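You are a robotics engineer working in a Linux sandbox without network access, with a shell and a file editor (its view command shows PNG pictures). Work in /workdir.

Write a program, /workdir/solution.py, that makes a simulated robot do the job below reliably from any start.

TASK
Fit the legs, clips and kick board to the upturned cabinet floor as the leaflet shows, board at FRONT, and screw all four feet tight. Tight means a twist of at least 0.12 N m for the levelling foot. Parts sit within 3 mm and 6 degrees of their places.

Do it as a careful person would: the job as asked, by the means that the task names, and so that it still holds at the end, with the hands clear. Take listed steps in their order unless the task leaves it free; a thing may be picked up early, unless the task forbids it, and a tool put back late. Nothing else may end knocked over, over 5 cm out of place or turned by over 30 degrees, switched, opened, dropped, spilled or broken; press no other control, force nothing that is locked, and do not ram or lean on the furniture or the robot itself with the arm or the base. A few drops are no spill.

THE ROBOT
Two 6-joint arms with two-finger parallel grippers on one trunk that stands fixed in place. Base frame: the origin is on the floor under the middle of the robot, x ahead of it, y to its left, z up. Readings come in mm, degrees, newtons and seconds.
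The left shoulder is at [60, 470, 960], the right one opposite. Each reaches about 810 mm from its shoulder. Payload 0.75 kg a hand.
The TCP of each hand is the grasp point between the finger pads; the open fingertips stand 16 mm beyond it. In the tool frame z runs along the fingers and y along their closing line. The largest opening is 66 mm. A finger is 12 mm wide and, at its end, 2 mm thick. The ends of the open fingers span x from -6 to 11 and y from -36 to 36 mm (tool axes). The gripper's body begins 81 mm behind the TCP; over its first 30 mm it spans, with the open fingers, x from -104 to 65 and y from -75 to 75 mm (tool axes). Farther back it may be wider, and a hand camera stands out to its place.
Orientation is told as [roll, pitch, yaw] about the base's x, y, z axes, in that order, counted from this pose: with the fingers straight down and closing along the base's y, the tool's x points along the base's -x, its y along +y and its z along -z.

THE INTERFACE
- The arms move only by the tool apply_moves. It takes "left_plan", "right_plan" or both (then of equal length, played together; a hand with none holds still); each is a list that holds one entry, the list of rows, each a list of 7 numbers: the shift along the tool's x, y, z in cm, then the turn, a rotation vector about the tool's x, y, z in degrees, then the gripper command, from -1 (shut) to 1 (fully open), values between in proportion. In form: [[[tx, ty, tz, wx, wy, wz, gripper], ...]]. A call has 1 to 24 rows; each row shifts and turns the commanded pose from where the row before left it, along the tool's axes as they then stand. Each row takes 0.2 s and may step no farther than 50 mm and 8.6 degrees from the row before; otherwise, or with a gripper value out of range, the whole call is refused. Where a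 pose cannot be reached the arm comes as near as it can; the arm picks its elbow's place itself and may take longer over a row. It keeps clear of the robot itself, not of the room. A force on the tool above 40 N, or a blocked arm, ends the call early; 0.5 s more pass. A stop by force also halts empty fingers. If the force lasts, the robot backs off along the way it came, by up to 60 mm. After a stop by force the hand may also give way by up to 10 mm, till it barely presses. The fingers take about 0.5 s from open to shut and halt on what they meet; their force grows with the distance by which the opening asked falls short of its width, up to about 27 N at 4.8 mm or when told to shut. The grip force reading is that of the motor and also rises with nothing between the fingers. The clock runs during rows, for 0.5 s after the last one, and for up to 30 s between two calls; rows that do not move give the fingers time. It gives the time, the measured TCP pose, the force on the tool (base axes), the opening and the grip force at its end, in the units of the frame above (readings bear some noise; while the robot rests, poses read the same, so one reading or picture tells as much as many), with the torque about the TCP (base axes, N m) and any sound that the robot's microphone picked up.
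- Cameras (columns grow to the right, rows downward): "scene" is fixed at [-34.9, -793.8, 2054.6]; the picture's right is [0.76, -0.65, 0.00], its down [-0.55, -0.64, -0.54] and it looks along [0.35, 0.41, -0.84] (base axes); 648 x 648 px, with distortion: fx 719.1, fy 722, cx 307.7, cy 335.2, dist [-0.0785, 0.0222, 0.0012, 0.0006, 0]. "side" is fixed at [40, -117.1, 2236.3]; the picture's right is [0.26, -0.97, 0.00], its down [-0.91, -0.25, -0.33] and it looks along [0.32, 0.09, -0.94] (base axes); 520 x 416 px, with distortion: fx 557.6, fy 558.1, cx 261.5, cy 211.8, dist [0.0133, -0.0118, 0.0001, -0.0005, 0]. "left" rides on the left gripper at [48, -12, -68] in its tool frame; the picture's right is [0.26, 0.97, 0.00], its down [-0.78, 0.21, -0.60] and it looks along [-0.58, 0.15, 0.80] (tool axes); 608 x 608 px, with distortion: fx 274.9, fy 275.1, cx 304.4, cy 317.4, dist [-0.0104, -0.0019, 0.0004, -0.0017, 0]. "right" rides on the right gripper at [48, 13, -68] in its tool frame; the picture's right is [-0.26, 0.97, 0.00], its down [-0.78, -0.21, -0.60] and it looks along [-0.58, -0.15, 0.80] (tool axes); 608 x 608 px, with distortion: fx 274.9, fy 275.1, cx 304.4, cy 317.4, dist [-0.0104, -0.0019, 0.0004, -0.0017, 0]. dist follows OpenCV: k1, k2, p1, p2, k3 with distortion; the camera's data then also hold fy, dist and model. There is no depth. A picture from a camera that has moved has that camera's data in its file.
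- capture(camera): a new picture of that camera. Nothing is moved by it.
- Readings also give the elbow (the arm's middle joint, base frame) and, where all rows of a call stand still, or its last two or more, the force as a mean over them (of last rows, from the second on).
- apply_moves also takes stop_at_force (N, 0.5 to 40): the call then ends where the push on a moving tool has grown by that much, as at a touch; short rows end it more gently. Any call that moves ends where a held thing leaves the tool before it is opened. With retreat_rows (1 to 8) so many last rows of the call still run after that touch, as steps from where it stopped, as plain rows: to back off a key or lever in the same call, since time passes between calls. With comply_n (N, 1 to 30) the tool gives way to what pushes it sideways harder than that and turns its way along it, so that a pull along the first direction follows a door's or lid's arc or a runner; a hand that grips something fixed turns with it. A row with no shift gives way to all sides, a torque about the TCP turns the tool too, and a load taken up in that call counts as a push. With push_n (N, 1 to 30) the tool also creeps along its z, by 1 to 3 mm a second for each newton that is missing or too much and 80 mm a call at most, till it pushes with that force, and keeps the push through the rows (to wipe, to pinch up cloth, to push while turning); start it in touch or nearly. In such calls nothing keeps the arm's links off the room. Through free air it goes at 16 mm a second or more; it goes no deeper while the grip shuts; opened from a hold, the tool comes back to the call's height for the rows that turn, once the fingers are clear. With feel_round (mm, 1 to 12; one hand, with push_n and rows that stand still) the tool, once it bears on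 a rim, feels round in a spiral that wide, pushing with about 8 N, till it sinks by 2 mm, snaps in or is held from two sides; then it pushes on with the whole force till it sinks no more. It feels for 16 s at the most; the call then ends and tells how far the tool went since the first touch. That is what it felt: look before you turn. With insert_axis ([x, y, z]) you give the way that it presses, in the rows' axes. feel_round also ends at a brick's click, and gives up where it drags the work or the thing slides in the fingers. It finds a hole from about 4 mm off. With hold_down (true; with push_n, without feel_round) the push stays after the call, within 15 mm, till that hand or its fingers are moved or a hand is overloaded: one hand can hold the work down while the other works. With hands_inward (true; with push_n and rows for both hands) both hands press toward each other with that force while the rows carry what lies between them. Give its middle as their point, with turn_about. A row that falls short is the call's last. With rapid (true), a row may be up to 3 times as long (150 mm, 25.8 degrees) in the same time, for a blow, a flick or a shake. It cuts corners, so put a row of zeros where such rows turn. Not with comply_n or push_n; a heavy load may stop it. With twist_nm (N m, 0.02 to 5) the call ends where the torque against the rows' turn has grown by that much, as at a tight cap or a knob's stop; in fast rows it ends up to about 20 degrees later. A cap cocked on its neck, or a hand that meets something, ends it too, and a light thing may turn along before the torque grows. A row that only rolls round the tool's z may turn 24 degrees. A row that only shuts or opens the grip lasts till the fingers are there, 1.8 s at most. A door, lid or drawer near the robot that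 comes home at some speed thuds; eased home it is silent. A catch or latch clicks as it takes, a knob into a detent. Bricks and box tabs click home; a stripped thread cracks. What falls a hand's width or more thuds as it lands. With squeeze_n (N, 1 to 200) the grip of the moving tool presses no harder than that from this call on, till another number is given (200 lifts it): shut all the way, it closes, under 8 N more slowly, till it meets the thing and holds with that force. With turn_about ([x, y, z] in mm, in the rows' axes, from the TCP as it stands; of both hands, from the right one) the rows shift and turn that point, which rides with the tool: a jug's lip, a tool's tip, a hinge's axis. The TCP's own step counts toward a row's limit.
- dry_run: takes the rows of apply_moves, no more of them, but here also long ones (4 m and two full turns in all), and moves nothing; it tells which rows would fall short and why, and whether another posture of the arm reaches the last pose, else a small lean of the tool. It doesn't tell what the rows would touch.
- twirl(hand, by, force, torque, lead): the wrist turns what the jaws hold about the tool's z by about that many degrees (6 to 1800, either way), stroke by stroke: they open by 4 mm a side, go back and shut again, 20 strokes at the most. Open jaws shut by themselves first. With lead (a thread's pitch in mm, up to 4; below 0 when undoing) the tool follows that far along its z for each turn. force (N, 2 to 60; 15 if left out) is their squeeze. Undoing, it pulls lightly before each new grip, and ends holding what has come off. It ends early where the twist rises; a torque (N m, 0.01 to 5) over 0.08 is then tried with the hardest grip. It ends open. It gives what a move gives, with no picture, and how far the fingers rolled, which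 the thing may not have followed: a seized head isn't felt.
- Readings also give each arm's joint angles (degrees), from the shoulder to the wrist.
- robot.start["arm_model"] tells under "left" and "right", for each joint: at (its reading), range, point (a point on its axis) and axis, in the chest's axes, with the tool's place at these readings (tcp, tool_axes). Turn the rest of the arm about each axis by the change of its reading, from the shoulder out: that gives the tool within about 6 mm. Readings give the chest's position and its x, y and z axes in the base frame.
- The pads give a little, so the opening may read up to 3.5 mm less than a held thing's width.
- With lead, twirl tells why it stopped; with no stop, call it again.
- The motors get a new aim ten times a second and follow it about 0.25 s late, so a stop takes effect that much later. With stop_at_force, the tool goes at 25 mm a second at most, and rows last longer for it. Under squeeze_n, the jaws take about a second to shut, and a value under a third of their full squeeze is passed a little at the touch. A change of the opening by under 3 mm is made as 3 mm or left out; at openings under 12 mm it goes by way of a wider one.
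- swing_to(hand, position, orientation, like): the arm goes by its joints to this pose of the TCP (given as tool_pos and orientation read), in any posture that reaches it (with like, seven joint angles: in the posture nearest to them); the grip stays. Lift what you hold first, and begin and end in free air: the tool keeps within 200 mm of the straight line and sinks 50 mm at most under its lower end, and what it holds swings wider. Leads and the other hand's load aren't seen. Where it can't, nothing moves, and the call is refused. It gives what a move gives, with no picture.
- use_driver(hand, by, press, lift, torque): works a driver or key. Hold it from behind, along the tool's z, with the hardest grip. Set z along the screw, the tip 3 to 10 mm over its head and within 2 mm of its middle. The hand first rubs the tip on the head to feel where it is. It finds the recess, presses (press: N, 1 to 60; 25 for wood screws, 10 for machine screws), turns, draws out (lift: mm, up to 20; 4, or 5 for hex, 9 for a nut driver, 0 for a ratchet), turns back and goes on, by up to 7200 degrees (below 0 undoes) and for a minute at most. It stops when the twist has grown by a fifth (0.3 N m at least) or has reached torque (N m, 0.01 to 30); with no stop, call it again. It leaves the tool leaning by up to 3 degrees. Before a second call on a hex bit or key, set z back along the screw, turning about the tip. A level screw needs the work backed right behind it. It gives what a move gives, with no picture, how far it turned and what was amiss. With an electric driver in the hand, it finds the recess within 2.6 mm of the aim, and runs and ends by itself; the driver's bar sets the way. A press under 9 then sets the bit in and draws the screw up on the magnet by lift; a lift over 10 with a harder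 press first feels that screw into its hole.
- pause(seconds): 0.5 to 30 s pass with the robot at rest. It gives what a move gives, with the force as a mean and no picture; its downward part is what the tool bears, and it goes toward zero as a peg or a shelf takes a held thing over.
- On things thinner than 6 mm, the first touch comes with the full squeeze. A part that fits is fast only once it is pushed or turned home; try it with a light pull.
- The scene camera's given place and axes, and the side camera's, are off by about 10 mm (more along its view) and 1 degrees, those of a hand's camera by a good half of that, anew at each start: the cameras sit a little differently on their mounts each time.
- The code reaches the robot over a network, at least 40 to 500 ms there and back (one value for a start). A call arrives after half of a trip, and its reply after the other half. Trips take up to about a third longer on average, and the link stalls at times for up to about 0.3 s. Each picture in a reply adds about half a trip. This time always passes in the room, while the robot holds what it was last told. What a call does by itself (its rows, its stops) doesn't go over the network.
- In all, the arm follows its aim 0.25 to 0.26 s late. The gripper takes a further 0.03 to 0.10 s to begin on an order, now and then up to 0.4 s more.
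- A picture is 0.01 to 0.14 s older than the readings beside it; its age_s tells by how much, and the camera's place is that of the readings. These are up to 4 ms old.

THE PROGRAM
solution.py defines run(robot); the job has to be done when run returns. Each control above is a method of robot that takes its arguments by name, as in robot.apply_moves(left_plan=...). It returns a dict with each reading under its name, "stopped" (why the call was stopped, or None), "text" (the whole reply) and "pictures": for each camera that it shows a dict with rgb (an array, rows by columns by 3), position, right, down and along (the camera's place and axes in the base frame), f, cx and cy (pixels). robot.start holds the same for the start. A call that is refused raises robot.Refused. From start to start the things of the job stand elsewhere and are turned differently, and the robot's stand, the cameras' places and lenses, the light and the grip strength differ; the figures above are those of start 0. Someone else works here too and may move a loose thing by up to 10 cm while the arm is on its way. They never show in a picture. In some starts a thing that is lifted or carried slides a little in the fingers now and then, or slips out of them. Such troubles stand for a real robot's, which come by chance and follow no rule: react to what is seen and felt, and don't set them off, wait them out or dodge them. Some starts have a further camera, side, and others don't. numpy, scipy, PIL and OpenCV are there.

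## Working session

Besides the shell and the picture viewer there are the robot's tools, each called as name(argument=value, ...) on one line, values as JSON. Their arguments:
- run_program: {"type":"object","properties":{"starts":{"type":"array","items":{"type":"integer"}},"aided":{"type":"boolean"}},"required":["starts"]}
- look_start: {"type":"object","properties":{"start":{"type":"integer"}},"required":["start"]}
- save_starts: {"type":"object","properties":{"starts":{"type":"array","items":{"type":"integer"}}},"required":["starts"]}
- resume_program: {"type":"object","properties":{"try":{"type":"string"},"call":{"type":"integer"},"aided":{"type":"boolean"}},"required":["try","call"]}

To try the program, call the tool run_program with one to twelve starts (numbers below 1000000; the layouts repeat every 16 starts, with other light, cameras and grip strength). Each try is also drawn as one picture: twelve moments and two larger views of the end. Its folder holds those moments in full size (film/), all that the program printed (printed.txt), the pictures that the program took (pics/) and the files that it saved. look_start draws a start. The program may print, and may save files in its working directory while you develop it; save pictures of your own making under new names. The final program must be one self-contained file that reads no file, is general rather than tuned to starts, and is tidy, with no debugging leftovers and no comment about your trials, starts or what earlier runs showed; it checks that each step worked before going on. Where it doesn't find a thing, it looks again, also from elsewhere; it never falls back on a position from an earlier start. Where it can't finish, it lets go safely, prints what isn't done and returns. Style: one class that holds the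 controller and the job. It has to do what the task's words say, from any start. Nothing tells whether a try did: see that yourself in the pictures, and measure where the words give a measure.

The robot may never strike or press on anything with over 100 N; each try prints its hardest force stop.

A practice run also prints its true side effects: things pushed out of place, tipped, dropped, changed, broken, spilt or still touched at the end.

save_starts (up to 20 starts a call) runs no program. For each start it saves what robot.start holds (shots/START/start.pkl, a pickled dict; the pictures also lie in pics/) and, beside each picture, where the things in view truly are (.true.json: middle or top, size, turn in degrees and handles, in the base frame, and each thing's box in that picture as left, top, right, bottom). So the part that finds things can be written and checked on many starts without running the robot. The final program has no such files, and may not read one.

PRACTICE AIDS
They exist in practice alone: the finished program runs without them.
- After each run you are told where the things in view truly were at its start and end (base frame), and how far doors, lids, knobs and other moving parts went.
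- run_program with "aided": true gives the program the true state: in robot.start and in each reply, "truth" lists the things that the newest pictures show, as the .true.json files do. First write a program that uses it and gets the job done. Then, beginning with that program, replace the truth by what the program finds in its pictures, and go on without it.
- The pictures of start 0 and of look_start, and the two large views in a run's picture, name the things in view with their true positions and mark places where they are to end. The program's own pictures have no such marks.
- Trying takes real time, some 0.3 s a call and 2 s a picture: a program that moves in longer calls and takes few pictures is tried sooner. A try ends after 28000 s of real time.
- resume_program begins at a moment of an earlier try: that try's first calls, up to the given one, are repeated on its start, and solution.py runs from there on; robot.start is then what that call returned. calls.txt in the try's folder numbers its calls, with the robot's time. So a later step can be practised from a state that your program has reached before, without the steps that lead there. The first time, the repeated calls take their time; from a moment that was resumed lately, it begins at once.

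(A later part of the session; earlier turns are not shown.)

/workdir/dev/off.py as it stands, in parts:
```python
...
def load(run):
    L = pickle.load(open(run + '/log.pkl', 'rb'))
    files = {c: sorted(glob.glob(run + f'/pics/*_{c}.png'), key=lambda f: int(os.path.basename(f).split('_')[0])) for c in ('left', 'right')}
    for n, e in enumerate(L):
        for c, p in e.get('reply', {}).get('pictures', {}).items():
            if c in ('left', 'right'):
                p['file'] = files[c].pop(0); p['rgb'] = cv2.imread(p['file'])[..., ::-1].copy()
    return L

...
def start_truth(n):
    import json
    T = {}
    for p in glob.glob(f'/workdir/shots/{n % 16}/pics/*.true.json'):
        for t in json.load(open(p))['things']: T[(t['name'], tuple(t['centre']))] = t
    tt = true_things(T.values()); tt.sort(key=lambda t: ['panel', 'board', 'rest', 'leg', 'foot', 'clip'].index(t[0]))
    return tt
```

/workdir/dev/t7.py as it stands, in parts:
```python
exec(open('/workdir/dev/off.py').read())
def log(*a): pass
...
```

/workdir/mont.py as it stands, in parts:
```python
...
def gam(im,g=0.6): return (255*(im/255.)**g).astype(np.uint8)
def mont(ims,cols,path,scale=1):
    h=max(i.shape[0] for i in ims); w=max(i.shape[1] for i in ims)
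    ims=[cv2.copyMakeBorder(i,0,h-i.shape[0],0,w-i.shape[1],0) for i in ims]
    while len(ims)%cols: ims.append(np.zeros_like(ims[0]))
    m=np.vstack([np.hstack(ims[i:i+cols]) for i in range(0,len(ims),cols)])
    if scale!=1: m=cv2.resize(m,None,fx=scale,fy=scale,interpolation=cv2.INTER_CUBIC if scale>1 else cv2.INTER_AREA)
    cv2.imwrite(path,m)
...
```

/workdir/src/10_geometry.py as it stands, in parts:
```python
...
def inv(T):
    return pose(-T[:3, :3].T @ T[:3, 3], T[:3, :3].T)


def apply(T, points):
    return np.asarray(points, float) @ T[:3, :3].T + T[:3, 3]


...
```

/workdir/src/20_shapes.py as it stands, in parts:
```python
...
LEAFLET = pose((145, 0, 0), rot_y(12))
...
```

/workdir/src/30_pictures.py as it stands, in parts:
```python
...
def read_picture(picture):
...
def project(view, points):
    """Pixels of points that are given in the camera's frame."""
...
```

```bash
cd /workdir && cat > dev/t18.py <<'E'
exec(open('/workdir/dev/off.py').read())
ims=[]
for n in map(int,sys.argv[1:]):
    S=pickle.load(open(f'shots/{n}/start.pkl','rb')); cam='side' if 'side' in S['pictures'] else 'scene'; v=read_picture(S['pictures'][cam]); tt=start_truth(n); P=tt[0][1]
    im=gam(np.ascontiguousarray(S['pictures'][cam]['rgb'][...,::-1]),0.8); im=cv2.resize(im,None,fx=2,fy=2,interpolation=cv2.INTER_CUBIC)
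    px=lambda T,p: (project(v,apply(inv(v.told)@T,p))*2).astype(np.int32)
    cv2.polylines(im,[px(P@LEAFLET,[(0,-190,0),(0,190,0),(0,190,300),(0,-190,300)])],True,(0,0,255),1)
    cv2.polylines(im,[px(P,[(-130,-145,18),(-130,145,18),(130,145,18),(130,-145,18)])],True,(0,255,0),1)
    c=px(P,[(130,0,60)])[0]; x,y=np.clip(c-300,0,None); im=im[y:y+600,x:x+600].copy(); cv2.putText(im,f'{n} {cam}',(5,20),0,0.7,(0,255,255),2); ims.append(im)
mont(ims,3,'v/a.png',0.9)
E
python3 dev/t18.py 4 8 10 11 12 13
```

```text
(no output)
```

View /workdir/v/a.png

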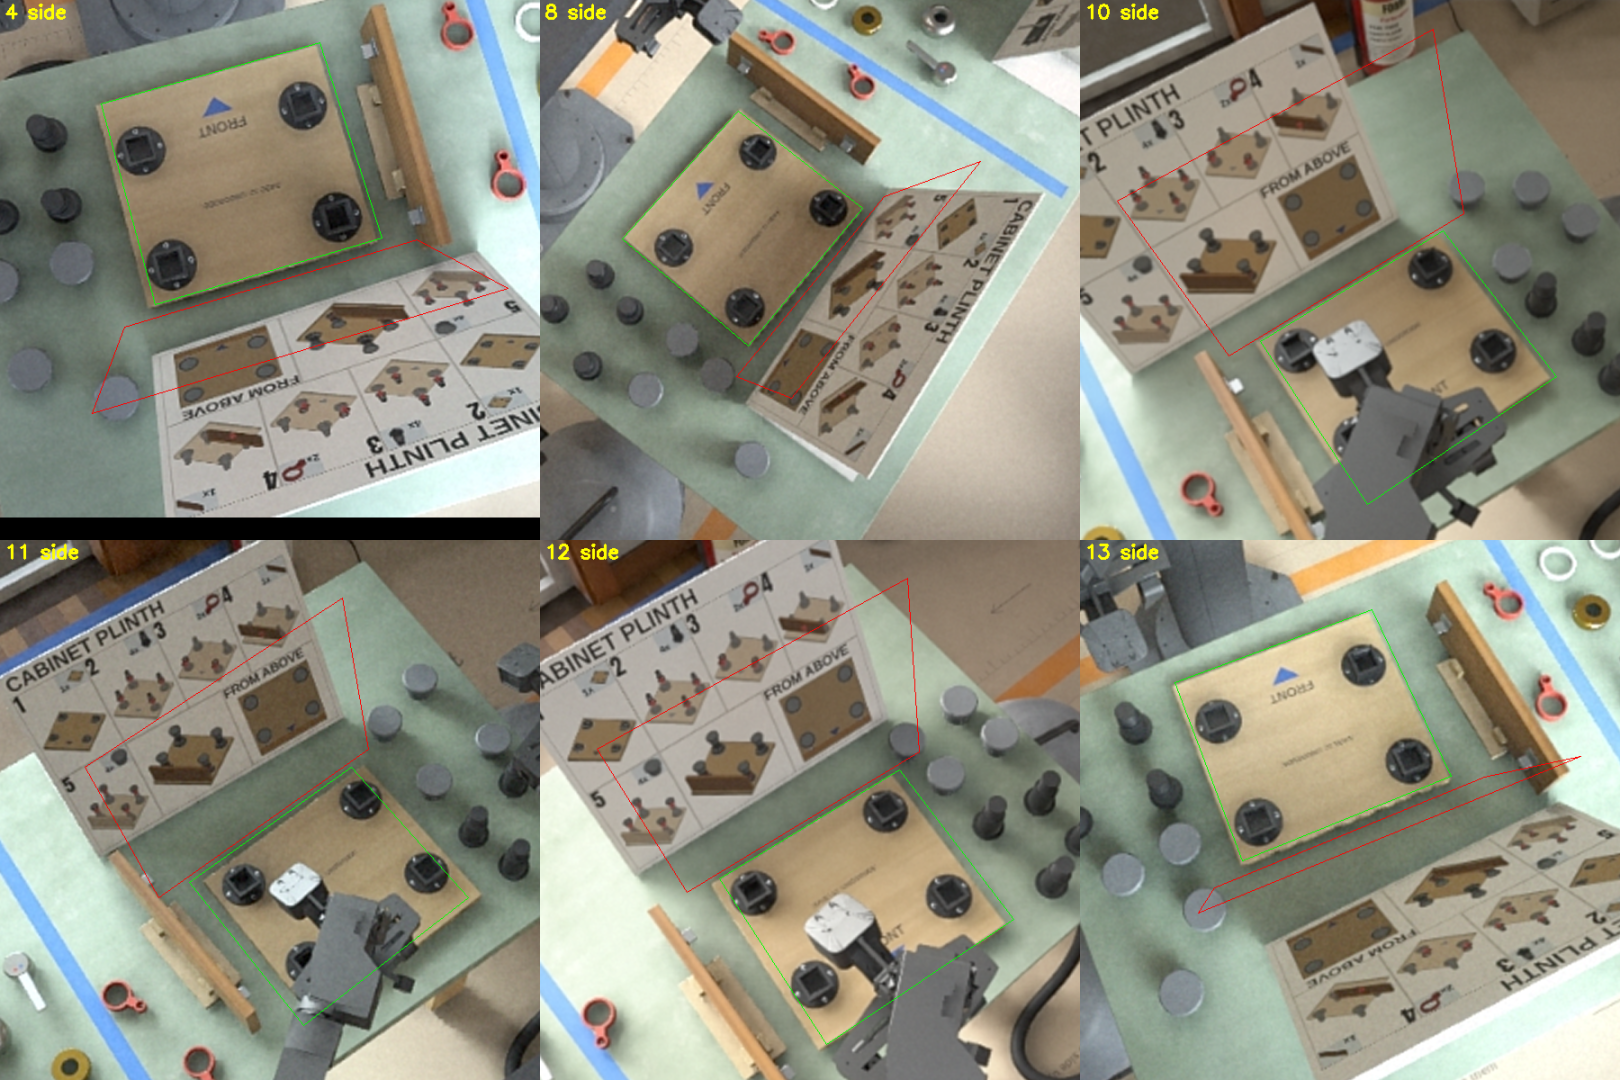

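```bash
cd /workdir && ls . src dev && wc -l src/*.py && cat build.sh
```

```text
.:
__pycache__
an1.py
an2.py
ba2.pkl
build.sh
cams007.pkl
dev
fits.py
geo.pkl
mont.py
par.sh
pics
resume.txt
runs
shots
solution.py
src
src_bak1
start0
summ.py
v

dev:
base.py
draw.py
e1.py
e2.py
e3.py
err1.py
fing.py
geo1.py
geo2.py
geo3.py
geo4.py
kin.py
off.py
rec.py
t1.py
t10.py
t11.py
t12.py
t13.py
t14.py
t15.py
t16.py
t17.py
t18.py
t2.py
t3.py
t4.py
t5.py
t6.py
t7.py
t8.py
t9.py
vis0.py
wrap.py
x1.py
x2.py
x3.py
x4.py
x5.py
x6.py

src:
10_geometry.py
20_shapes.py
30_pictures.py
32_seeds.py
35_routes.py
40_state.py
50_motion.py
60_seeing.py
70_planning.py
80_handling.py
  158 src/10_geometry.py
  247 src/20_shapes.py
  194 src/30_pictures.py
   87 src/32_seeds.py
   23 src/35_routes.py
  185 src/40_state.py
  142 src/50_motion.py
  207 src/60_seeing.py
  146 src/70_planning.py
  296 src/80_handling.py
 1685 total
#!/bin/bash
# build.sh            -> the final program;   build.sh dev/a.py dev/b.py -> with development files appended
cd /workdir; cat src/*.py "$@" > solution.py; python3 -m py_compile solution.py && wc -l solution.py
```

```bash
cd /workdir && cat src/00* src/10_geometry.py src/20_shapes.py
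```

```text
"""Fits legs, clips, kick board and levelling feet to an upturned cabinet floor.

The hand cameras match outlines of the parts to their pictures. One Kalman filter holds the
poses of all parts together with the errors of both arms, so every move is aimed by what was
last seen. Lengths are in mm and angles in degrees; a pose is a 4 x 4 matrix.
"""
from types import SimpleNamespace as Record

import cv2
import numpy as np
from scipy.spatial.transform import Rotation


# ---------------------------------------------------------------- poses

def pose(position=(0, 0, 0), axes=None):
    T = np.eye(4)
    T[:3, 3] = position
    if axes is not None:
        T[:3, :3] = axes
    return T


def inv(T):
    return pose(-T[:3, :3].T @ T[:3, 3], T[:3, :3].T)


def apply(T, points):
    return np.asarray(points, float) @ T[:3, :3].T + T[:3, 3]


def twist(v):
    """The pose for a shift and a rotation vector."""
    return pose(v[:3], Rotation.from_rotvec(v[3:], degrees=True).as_matrix())


def untwist(T):
    return np.r_[T[:3, 3], Rotation.from_matrix(T[:3, :3]).as_rotvec(degrees=True)]


def adjoint(T):
    """Carries a small twist from the frame with pose T over to the frame that T is given in."""
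    R = T[:3, :3]
    return np.block([[R, np.radians(np.cross(T[:3, 3], R.T).T)], [0 * R, R]])


def unit(v):
    return v / (np.linalg.norm(v, axis=-1, keepdims=True) + 1e-12)


def rot_y(angle):
    c, s = np.cos(np.radians(angle)), np.sin(np.radians(angle))
    return np.array([[c, 0, s], [0, 1, 0], [-s, 0, c]])


def rot_z(angle):
    c, s = np.cos(np.radians(angle)), np.sin(np.radians(angle))
    return np.array([[c, -s, 0], [s, c, 0], [0, 0, 1]])


def upright(position, yaw=0.0):
    return pose(position, rot_z(yaw))


def raised(T, height):
    return pose((0, 0, height)) @ T


def yaw_of(T):
    return np.degrees(np.arctan2(T[1, 0] - T[0, 1], T[0, 0] + T[1, 1]))


def lean_of(T):
    return np.degrees(np.arccos(np.clip(T[2, 2], -1, 1)))


def wrapped(angle, period=360.0):
    return (angle + period / 2) % period - period / 2


def between(A, B, share):
    step = untwist(inv(A) @ B)
    return A @ twist(step * share)


def facing(position, target):
    """A pose whose z points at the target."""
    z = unit(target - position)
    x = unit(np.cross((0.01, 1, 0), z))
    return pose(position, np.c_[x, np.cross(z, x), z])


FINGERS_DOWN = np.diag([-1.0, 1.0, -1.0])


def hand_pose(position, heading, tilt):
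    """Fingers that point down, tilted forward toward the heading, and close on a level line."""
    return pose(position, rot_z(heading) @ rot_y(-tilt) @ FINGERS_DOWN)


# ---------------------------------------------------------------- arm kinematics
# Joints: base, shoulder, elbow, forearm roll, wrist pitch, wrist roll.

UPPER_ARM, ELBOW_OFFSET, FOREARM, HAND = 305.85, 11.227, 300.0, 199.7
REACH = 597.0
JOINT_LOW = np.array([-120, -60, 0, -150, 8, -168])
JOINT_HIGH = np.array([120, 69.5, 165, 150, 120, 168])

# The joints are soft: degrees by which they sag and stick (in part for each metre of lever on
# which the hand's weight acts), N m that a degree of lead gives, and how fast the rest is learnt.
SAG = np.array([0, -2.7, -0.5, 0, -2.0, 0])
FRICTION = np.array([0.12, 0.7, 0.15, 0.15, 0.15, 0.15])
FRICTION_BY_LOAD = np.array([0, 1.2, 0, 0, 0, 0])
STIFFNESS = np.array([2.7, 2.7, 2.7, 1.0, 1.0, 1.0])
LEARNING = np.array([0.2, 0.4, 0.1, 0.05, 0.1, 0.05])


def links(shoulder, q):
    """The tool's pose, and a point and the axis of each joint."""
    upper = rot_z(q[0]) @ rot_y(q[1])
    fore = upper @ rot_y(q[2])
    rolled = fore @ rot_z(q[3])
    tool = rolled @ rot_y(q[4]) @ rot_z(q[5])
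    elbow = shoulder + UPPER_ARM * (upper @ rot_y(ELBOW_OFFSET))[:, 2]
    wrist = elbow + FOREARM * fore[:, 2]
    points = np.array([shoulder, shoulder, elbow, wrist, wrist, wrist])
    axes = np.array([(0, 0, 1), upper[:, 1], upper[:, 1], fore[:, 2], rolled[:, 1], tool[:, 2]])
    return pose(wrist + HAND * tool[:, 2], tool), points, axes


def forward(shoulder, q):
    return links(shoulder, q)[0]


def stretch(shoulder, T):
    return np.linalg.norm(T[:3, 3] - HAND * T[:3, 2] - shoulder)


def inverse(shoulder, T, limit=605.0):
    """Joint angles for a tool pose; beyond the limit the wrist is drawn toward the shoulder."""
    wrist = T[:3, 3] - HAND * T[:3, 2] - shoulder
    span = min(np.linalg.norm(wrist), limit)
    bend = np.arccos((span ** 2 - UPPER_ARM ** 2 - FOREARM ** 2) / (2 * UPPER_ARM * FOREARM))
    lean = (np.arctan2(np.hypot(wrist[0], wrist[1]), wrist[2])
            - np.arctan2(FOREARM * np.sin(bend), UPPER_ARM + FOREARM * np.cos(bend)))
    q = np.degrees([np.arctan2(wrist[1], wrist[0]), lean, bend]) + (0, -ELBOW_OFFSET, ELBOW_OFFSET)
    M = (rot_z(q[0]) @ rot_y(q[1] + q[2])).T @ T[:3, :3]
    return np.r_[q, np.degrees([np.arctan2(M[1, 2], M[0, 2]), np.arccos(np.clip(M[2, 2], -1, 1)),
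                                np.arctan2(M[2, 1], -M[2, 0])])]


def levers(shoulder, q, behind=0.0):
    """Torque on each joint (N m) of 1 N that pulls down at a point behind the TCP."""
    T, points, axes = links(shoulder, q)
    at = T[:3, 3] - behind * T[:3, 2]
    return (np.cross(at - points, (0, 0, -1)) * axes).sum(1) / 1000


# ---------------------------------------------------------------- shapes of the parts

# Each material has a colour for its sides and one for its top, which catches more light.
COLOURS = dict(black=((35, 35, 37), (45, 45, 47)), rim=((35, 35, 37), (85, 85, 87)),
               panel=((90, 70, 42), (175, 140, 95)), table=((130, 155, 130), (130, 155, 130)),
               oak=((100, 62, 28), (175, 125, 85)), grey=((60, 62, 62), (125, 125, 130)),
               red=((90, 30, 25), (185, 70, 65)), steel=((70, 68, 62), (210, 210, 215)),
               blue=((50, 90, 170), (50, 90, 170)), other=((140, 140, 130), (140, 140, 130)),
               vague=((1, 1, 1), (1, 1, 1)))
MATERIALS = list(COLOURS)
VAGUE = MATERIALS.index('vague')
GLARE = dict(black=0.42, rim=0.42, oak=0.55, red=0.42)
FACES = np.log(np.reshape(list(COLOURS.values()), (-1, 3)))


def contrast(a, b):
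    """Weights of red, green and blue that answer to a step from face a to face b."""
    step = FACES[b] - FACES[a]
    light, hue = step.mean(), step - step.mean()
    weights = np.zeros(3)
    if abs(light) > 0.55:
        weights += np.sign(light) / 5
    if np.linalg.norm(hue) > 0.12 and a // 2 != b // 2:
        weights += unit(hue) * (1.0 if weights.any() else 1.5)
    return weights


CONTRAST = np.array([[contrast(a, b) for b in range(len(FACES))] for a in range(len(FACES))])


def box(material, x0, x1, y0, y1, z0, z1):
    return Record(form='box', material=MATERIALS.index(material), lit=z1,
                  low=np.array([x0, y0, z0], float), high=np.array([x1, y1, z1], float))


def cylinder(material, x, y, radius, z0, z1, bore=0.0, shaded=False):
    return Record(form='cylinder', material=MATERIALS.index(material), lit=z1 + shaded,
                  centre=np.array([x, y], float), radius=radius, z0=z0, z1=z1, bore=bore)


def decal(material, corners, z):
    return Record(form='decal', material=MATERIALS.index(material),
                  corners=np.array(corners, float), z=z, lit=z)


# The panel's x points away from FRONT and its y to the left; z counts from the table.
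TABLE_Z = 750.0
PANEL_TOP, SOCKET_FLOOR, SOCKET_TOP, CLIP_SEAT = 18.0, 22.0, 38.0, 42.0
SOCKETS = {('front', 'left'): (-58.0, 105.0), ('front', 'right'): (-58.0, -105.0),
           ('rear', 'left'): (88.0, 105.0), ('rear', 'right'): (88.0, -105.0)}
FOOT_HEIGHT, BOARD_HEIGHT, REST_HEIGHT = 36.0, 92.0, 8.0
FOOT_START, FOOT_END, PITCH = 92.0, 82.5, 3.0
EYE, PIN = 36.0, 17.75

SHAPES = {
    'table': [box('table', -2000, 2000, -2000, 2000, -40, 0)],
    'panel': [box('panel', -130, 130, -145, 145, 0, PANEL_TOP),
              decal('blue', [(-100, 0), (-78.3, -19.7), (-78.3, 19.7)], PANEL_TOP + 0.1)]
    + [solid for x, y in SOCKETS.values() for solid in (
        cylinder('black', x, y, 30.8, PANEL_TOP, 21.6),
        box('rim', x - 18, x + 18, y - 18, y + 18, 21.6, SOCKET_TOP),
        decal('vague', np.add((x, y), [(-14, -14), (14, -14), (14, 14), (-14, 14)]), SOCKET_TOP + 0.1))],
    'leg': [box('black', -11.8, 11.8, -11.8, 11.8, 0.6, 16), cylinder('black', 0, 0, 21.9, 16, 20),
            cylinder('black', 0, 0, 15.85, 20, 59.7), cylinder('black', 0, 0, 12.75, 59.7, 85.6)],
    'clip': [cylinder('red', 0, 0, 20.2, 0, 14, 16.8), cylinder('red', -EYE, 0, 7.6, 0, 14, 3.8),
             box('red', -29.5, -18, -6, 6, 0, 14)],
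    'foot': [cylinder('grey', 0, 0, 18.7, 0, 28), cylinder('grey', 0, 0, 25.85, 28, 34.5, shaded=True),
             cylinder('grey', 0, 0, 24.1, 34.5, FOOT_HEIGHT)],
    'board': [box('oak', -7.75, 7.75, -145, 145, 0, BOARD_HEIGHT)]
    + [solid for y in (-105, 105) for solid in (
        box('steel', 7.75, 9.25, y - 11.3, y + 11.3, 45.6, 64.2),
        box('steel', 7.75, 21.45, y - 8, y + 8, 38.7, 46.4),
        cylinder('steel', PIN, y, 2.7, 28.3, 38.7))],
    'rest': [box('panel', -32, 32, -75, 75, 0, REST_HEIGHT)]
    + [box('panel', x - 4.15, x + 4.15, y - 13, y + 13, REST_HEIGHT, 25.4)
       for x in (-13.55, 13.55) for y in (-58, 58)],
    'leaflet': [box('other', 0, 100, -190, 190, 0, 300)],
}
LEAFLET = pose((145, 0, 0), rot_y(12))


def hit(solid, origin, rays):
    """How far along each ray it meets the solid."""
    with np.errstate(divide='ignore', invalid='ignore'):
        if solid.form == 'decal':
            t = (solid.z - origin[2]) / rays[:, 2]
            p = origin[:2] + t[:, None] * rays[:, :2]
            inside = t > 0
            for a, b in zip(solid.corners, np.roll(solid.corners, -1, 0)):
                inside &= (b[0] - a[0]) * (p[:, 1] - a[1]) > (b[1] - a[1]) * (p[:, 0] - a[0])
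            return np.where(inside, t, np.inf)
        if solid.form == 'box':
            a, b = (solid.low - origin) / rays, (solid.high - origin) / rays
            enter, leave = np.minimum(a, b).max(1), np.maximum(a, b).min(1)
        else:
            offset = origin[:2] - solid.centre
            square, middle = (rays[:, :2] ** 2).sum(1), -rays[:, :2] @ offset

            def crossings(radius):
                half = np.sqrt(middle ** 2 - square * (offset @ offset - radius ** 2))
                return (middle - half) / square, (middle + half) / square

            a, b = (solid.z0 - origin[2]) / rays[:, 2], (solid.z1 - origin[2]) / rays[:, 2]
            near, far = crossings(solid.radius)
            enter, leave = np.maximum(near, np.minimum(a, b)), np.minimum(far, np.maximum(a, b))
            if solid.bore:
                near, far = crossings(solid.bore)
                enter = np.where((near < enter) & (enter < far), far, enter)
        return np.where((enter < leave) & (enter > 0), enter, np.inf)


def edges(solid, eye):
    """Points along the solid's edges and outline as seen from the eye, with their directions."""
    lines, points, directions = [], [], []
    if solid.form == 'box':
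        for k in range(3):
            for first in (solid.low, solid.high):
                for second in (solid.low, solid.high):
                    a = solid.low.copy()
                    a[(k + 1) % 3], a[(k + 2) % 3] = first[(k + 1) % 3], second[(k + 2) % 3]
                    lines.append((a, a + np.eye(3)[k] * (solid.high - solid.low)))
    elif solid.form == 'decal':
        corners = np.c_[solid.corners, np.full(len(solid.corners), solid.z)]
        lines = list(zip(corners, np.roll(corners, -1, 0)))
    else:
        for radius in filter(None, (solid.radius, solid.bore)):
            a = np.linspace(0, 2 * np.pi, int(10 + 2 * radius), endpoint=False)
            for z in (solid.z0, solid.z1):
                points.append(np.c_[solid.centre + radius * np.c_[np.cos(a), np.sin(a)], z + 0 * a])
                directions.append(np.c_[-np.sin(a), np.cos(a), 0 * a])
        to_eye = eye[:2] - solid.centre
        half = np.arccos(min(1.0, solid.radius / (np.linalg.norm(to_eye) + 1e-9)))
        for a in np.arctan2(to_eye[1], to_eye[0]) + np.array([half, -half]):
            x, y = solid.centre + solid.radius * np.array([np.cos(a), np.sin(a)])
            lines.append((np.array([x, y, solid.z0]), np.array([x, y, solid.z1])))
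    for a, b in lines:
        length = np.linalg.norm(b - a)
        n = int(np.clip(length / 2, 1, 24 + length / 12))
        points.append(a + (b - a) * ((np.arange(n) + 0.5) / n)[:, None])
        directions.append(np.tile((b - a) / length, (n, 1)))
    return np.vstack(points), np.vstack(directions)


def distance(solid, points):
    """Signed distance of points from a box or a cylinder."""
    if solid.form == 'box':
        out = np.maximum(solid.low - points, points - solid.high)
    else:
        out = np.c_[np.linalg.norm(points[:, :2] - solid.centre, axis=1) - solid.radius,
                    np.maximum(solid.z0 - points[:, 2], points[:, 2] - solid.z1)]
    return np.linalg.norm(np.maximum(out, 0), axis=1) + np.minimum(out.max(1), 0)


HULLS = {kind: np.vstack([edges(s, np.array([999.0, 0, 0]))[0][::5] for s in shape])
         for kind, shape in SHAPES.items()}
BOUNDS = {kind: box('other', *np.c_[hull.min(0), hull.max(0)].ravel()) for kind, hull in HULLS.items()}


def gaps(kind, T, points, far=40.0):
    """How far points are from a thing at pose T; farther ones count as that far."""
    local, out = apply(inv(T), points), np.full(len(points), far)
    near = ((local > BOUNDS[kind].low - far) & (local < BOUNDS[kind].high + far)).all(1)
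    if near.any():
        out[near] = np.min([distance(s, local[near]) for s in SHAPES[kind] if s.form != 'decal'], 0)
    return np.minimum(out, far)


# A finger seen from its tip: the corners there, and how its far inner edge and its near outer
# edge run back toward the palm (for the finger at +y, less half the opening).
TIP_FAR, TIP_NEAR = np.array([-0.5, 0, 16]), np.array([9.2, 2.1, 16])
EDGE_FAR, EDGE_NEAR = np.array([-0.359, 0.098, -1]), np.array([0.203, 0.426, -1])
FULL_OPENING = 66.0


def finger_edges(opening):
    """Points on the outline of both fingers, their directions and the way into the finger."""
    runs = ((TIP_FAR, EDGE_FAR, 45, 30, (3, 1, -2)), (TIP_NEAR, EDGE_NEAR, 28, 30, (-3, 0, -1)),
            (TIP_FAR, np.array([1.0, 0, 0]), 8.2, 8, (0, 0.3, -3)))
    rows = [np.array([start + (0, opening / 2, 0) + t * way, unit(way), inward]) * (1, side, 1)
            for side in (1, -1) for start, way, length, n, inward in runs
            for t in np.linspace(1.5, length, n)]
    return np.transpose(rows, (1, 0, 2))


def block(xs, ys, zs):
    return np.array(np.meshgrid(xs, ys, zs), float).reshape(3, -1).T


# The rest of the hand: the fingers' rail, a housing on one side, the camera on the other, the wrist.
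BODY = np.vstack([block((-31, 0, 33), np.linspace(-76, 76, 11), (-73, -98)),
                  block((-104, -80, -56), (-25, 0, 25), (-95, -135)),
                  block((42, 56, 70), (-26, -9, 9, 26), (-62, -78, -95)),
                  block((-36, 0, 36), (-36, -12, 12, 36), (-115, -140, -165, -190, -215, -240))])


def hand_points(opening):
    """Points on the hand's surface, but for the very tips of the fingers, in the tool's frame."""
    z = np.array([10, 3, -6, -16, -26, -36, -46, -56, -68])
    far, near, thick = (np.interp(-z, (-16, 46, 56, 68), values) for values in (
        (-1, -27, -26, -23), (10, 31, 29, 23), (3, 31, 31, 31)))
    return np.vstack([BODY] + [np.c_[x, side * (opening / 2 + y), z] for side in (1, -1)
                               for x in (far, (far + near) / 2, near) for y in (0 * z, thick / 2, thick)])


def grips(holds, turns, tilts):
    """Tool poses on a part, by their turn; a hold is a point of the part, one of the pads, a cost,
    and the least tilt at which the camera sees the end of the part that is to go in."""
    return Record(poses=np.array([[hand_pose(point, turn, tilt) @ pose(-np.array(pad))
                                   for point, pad, _, _ in holds for tilt in tilts] for turn in turns]),
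                  extra=np.array([cost for _, _, cost, _ in holds for _ in tilts]),
                  blind=np.array([tilt < least for _, _, _, least in holds for tilt in tilts]))


# Of each part: the least and greatest width that the grip reads, the opening with which the
# fingers go round it, the tilt of the hand that suits it, how high above its grip the hand looks
# at it, the turn after which it looks the same, the turns in which it may be set aside, the
# heights above its seat at which it may catch on the way in, the push that seats it, how far
# above the seat it may be let go, and its grips.
ALL_ROUND = range(0, 360, 10)
PARTS = {
    'leg': Record(widths=(21, 34), opening=50, tilt=40, hover=70, period=90, yaws=(0, 30, 60),
                  catches=[16], push=6, slack=3, grips=grips(
        [((0, 0, 47), (3, 0, 0), 0, 35), ((0, 0, 76), (4, 0, 6), 4, 45)], ALL_ROUND, range(20, 61, 5))),
    'clip': Record(widths=(35, 43), opening=58, tilt=15, hover=40, period=360, yaws=(-60, -30, 0, 30, 60),
                   catches=[66, 40], push=3, slack=3, grips=grips(
        [((0, 0, 10), (4.5, 0, 10), 0, 0)], np.add.outer((0, 180), range(-50, 51, 10)).ravel(), range(0, 46, 5))),
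    'board': Record(widths=(12, 19), opening=44, tilt=10, hover=50, period=360, yaws=range(-105, 16, 15),
                    catches=[10], push=4, slack=3, grips=grips(
        [((0, 0, 78), (3, 0, 0), 0, -90)], (90, 270), range(-10, 41, 5))),
    'foot': Record(widths=(45, 54), opening=66, tilt=20, hover=40, period=10, yaws=(0,),
                   catches=[16], push=1, slack=10, grips=grips(
        [((0, 0, 31), (3.5, 0, 5), 0, 0), ((0, 0, 32), (4.5, 0, 11), 1.5, 0)], ALL_ROUND, range(0, 61, 5))),
}


def seat(kind, socket):
    """A part's pose on the panel when it has been put in its place."""
    if kind == 'board':
        return pose((SOCKETS['front', 'left'][0] - EYE - PIN, 0, PANEL_TOP))
    return pose((*SOCKETS[socket], dict(leg=SOCKET_FLOOR, clip=CLIP_SEAT, foot=FOOT_START)[kind]))


CORNERS = [('rear', 'left'), ('rear', 'right'), ('front', 'left'), ('front', 'right')]
ORDER = ([('leg', corner) for corner in CORNERS] + [('clip', corner) for corner in CORNERS[:1:-1]]
         + [('board', ('front',))] + [('foot', corner) for corner in CORNERS])

cat: 'src/00*': No such file or directory
```

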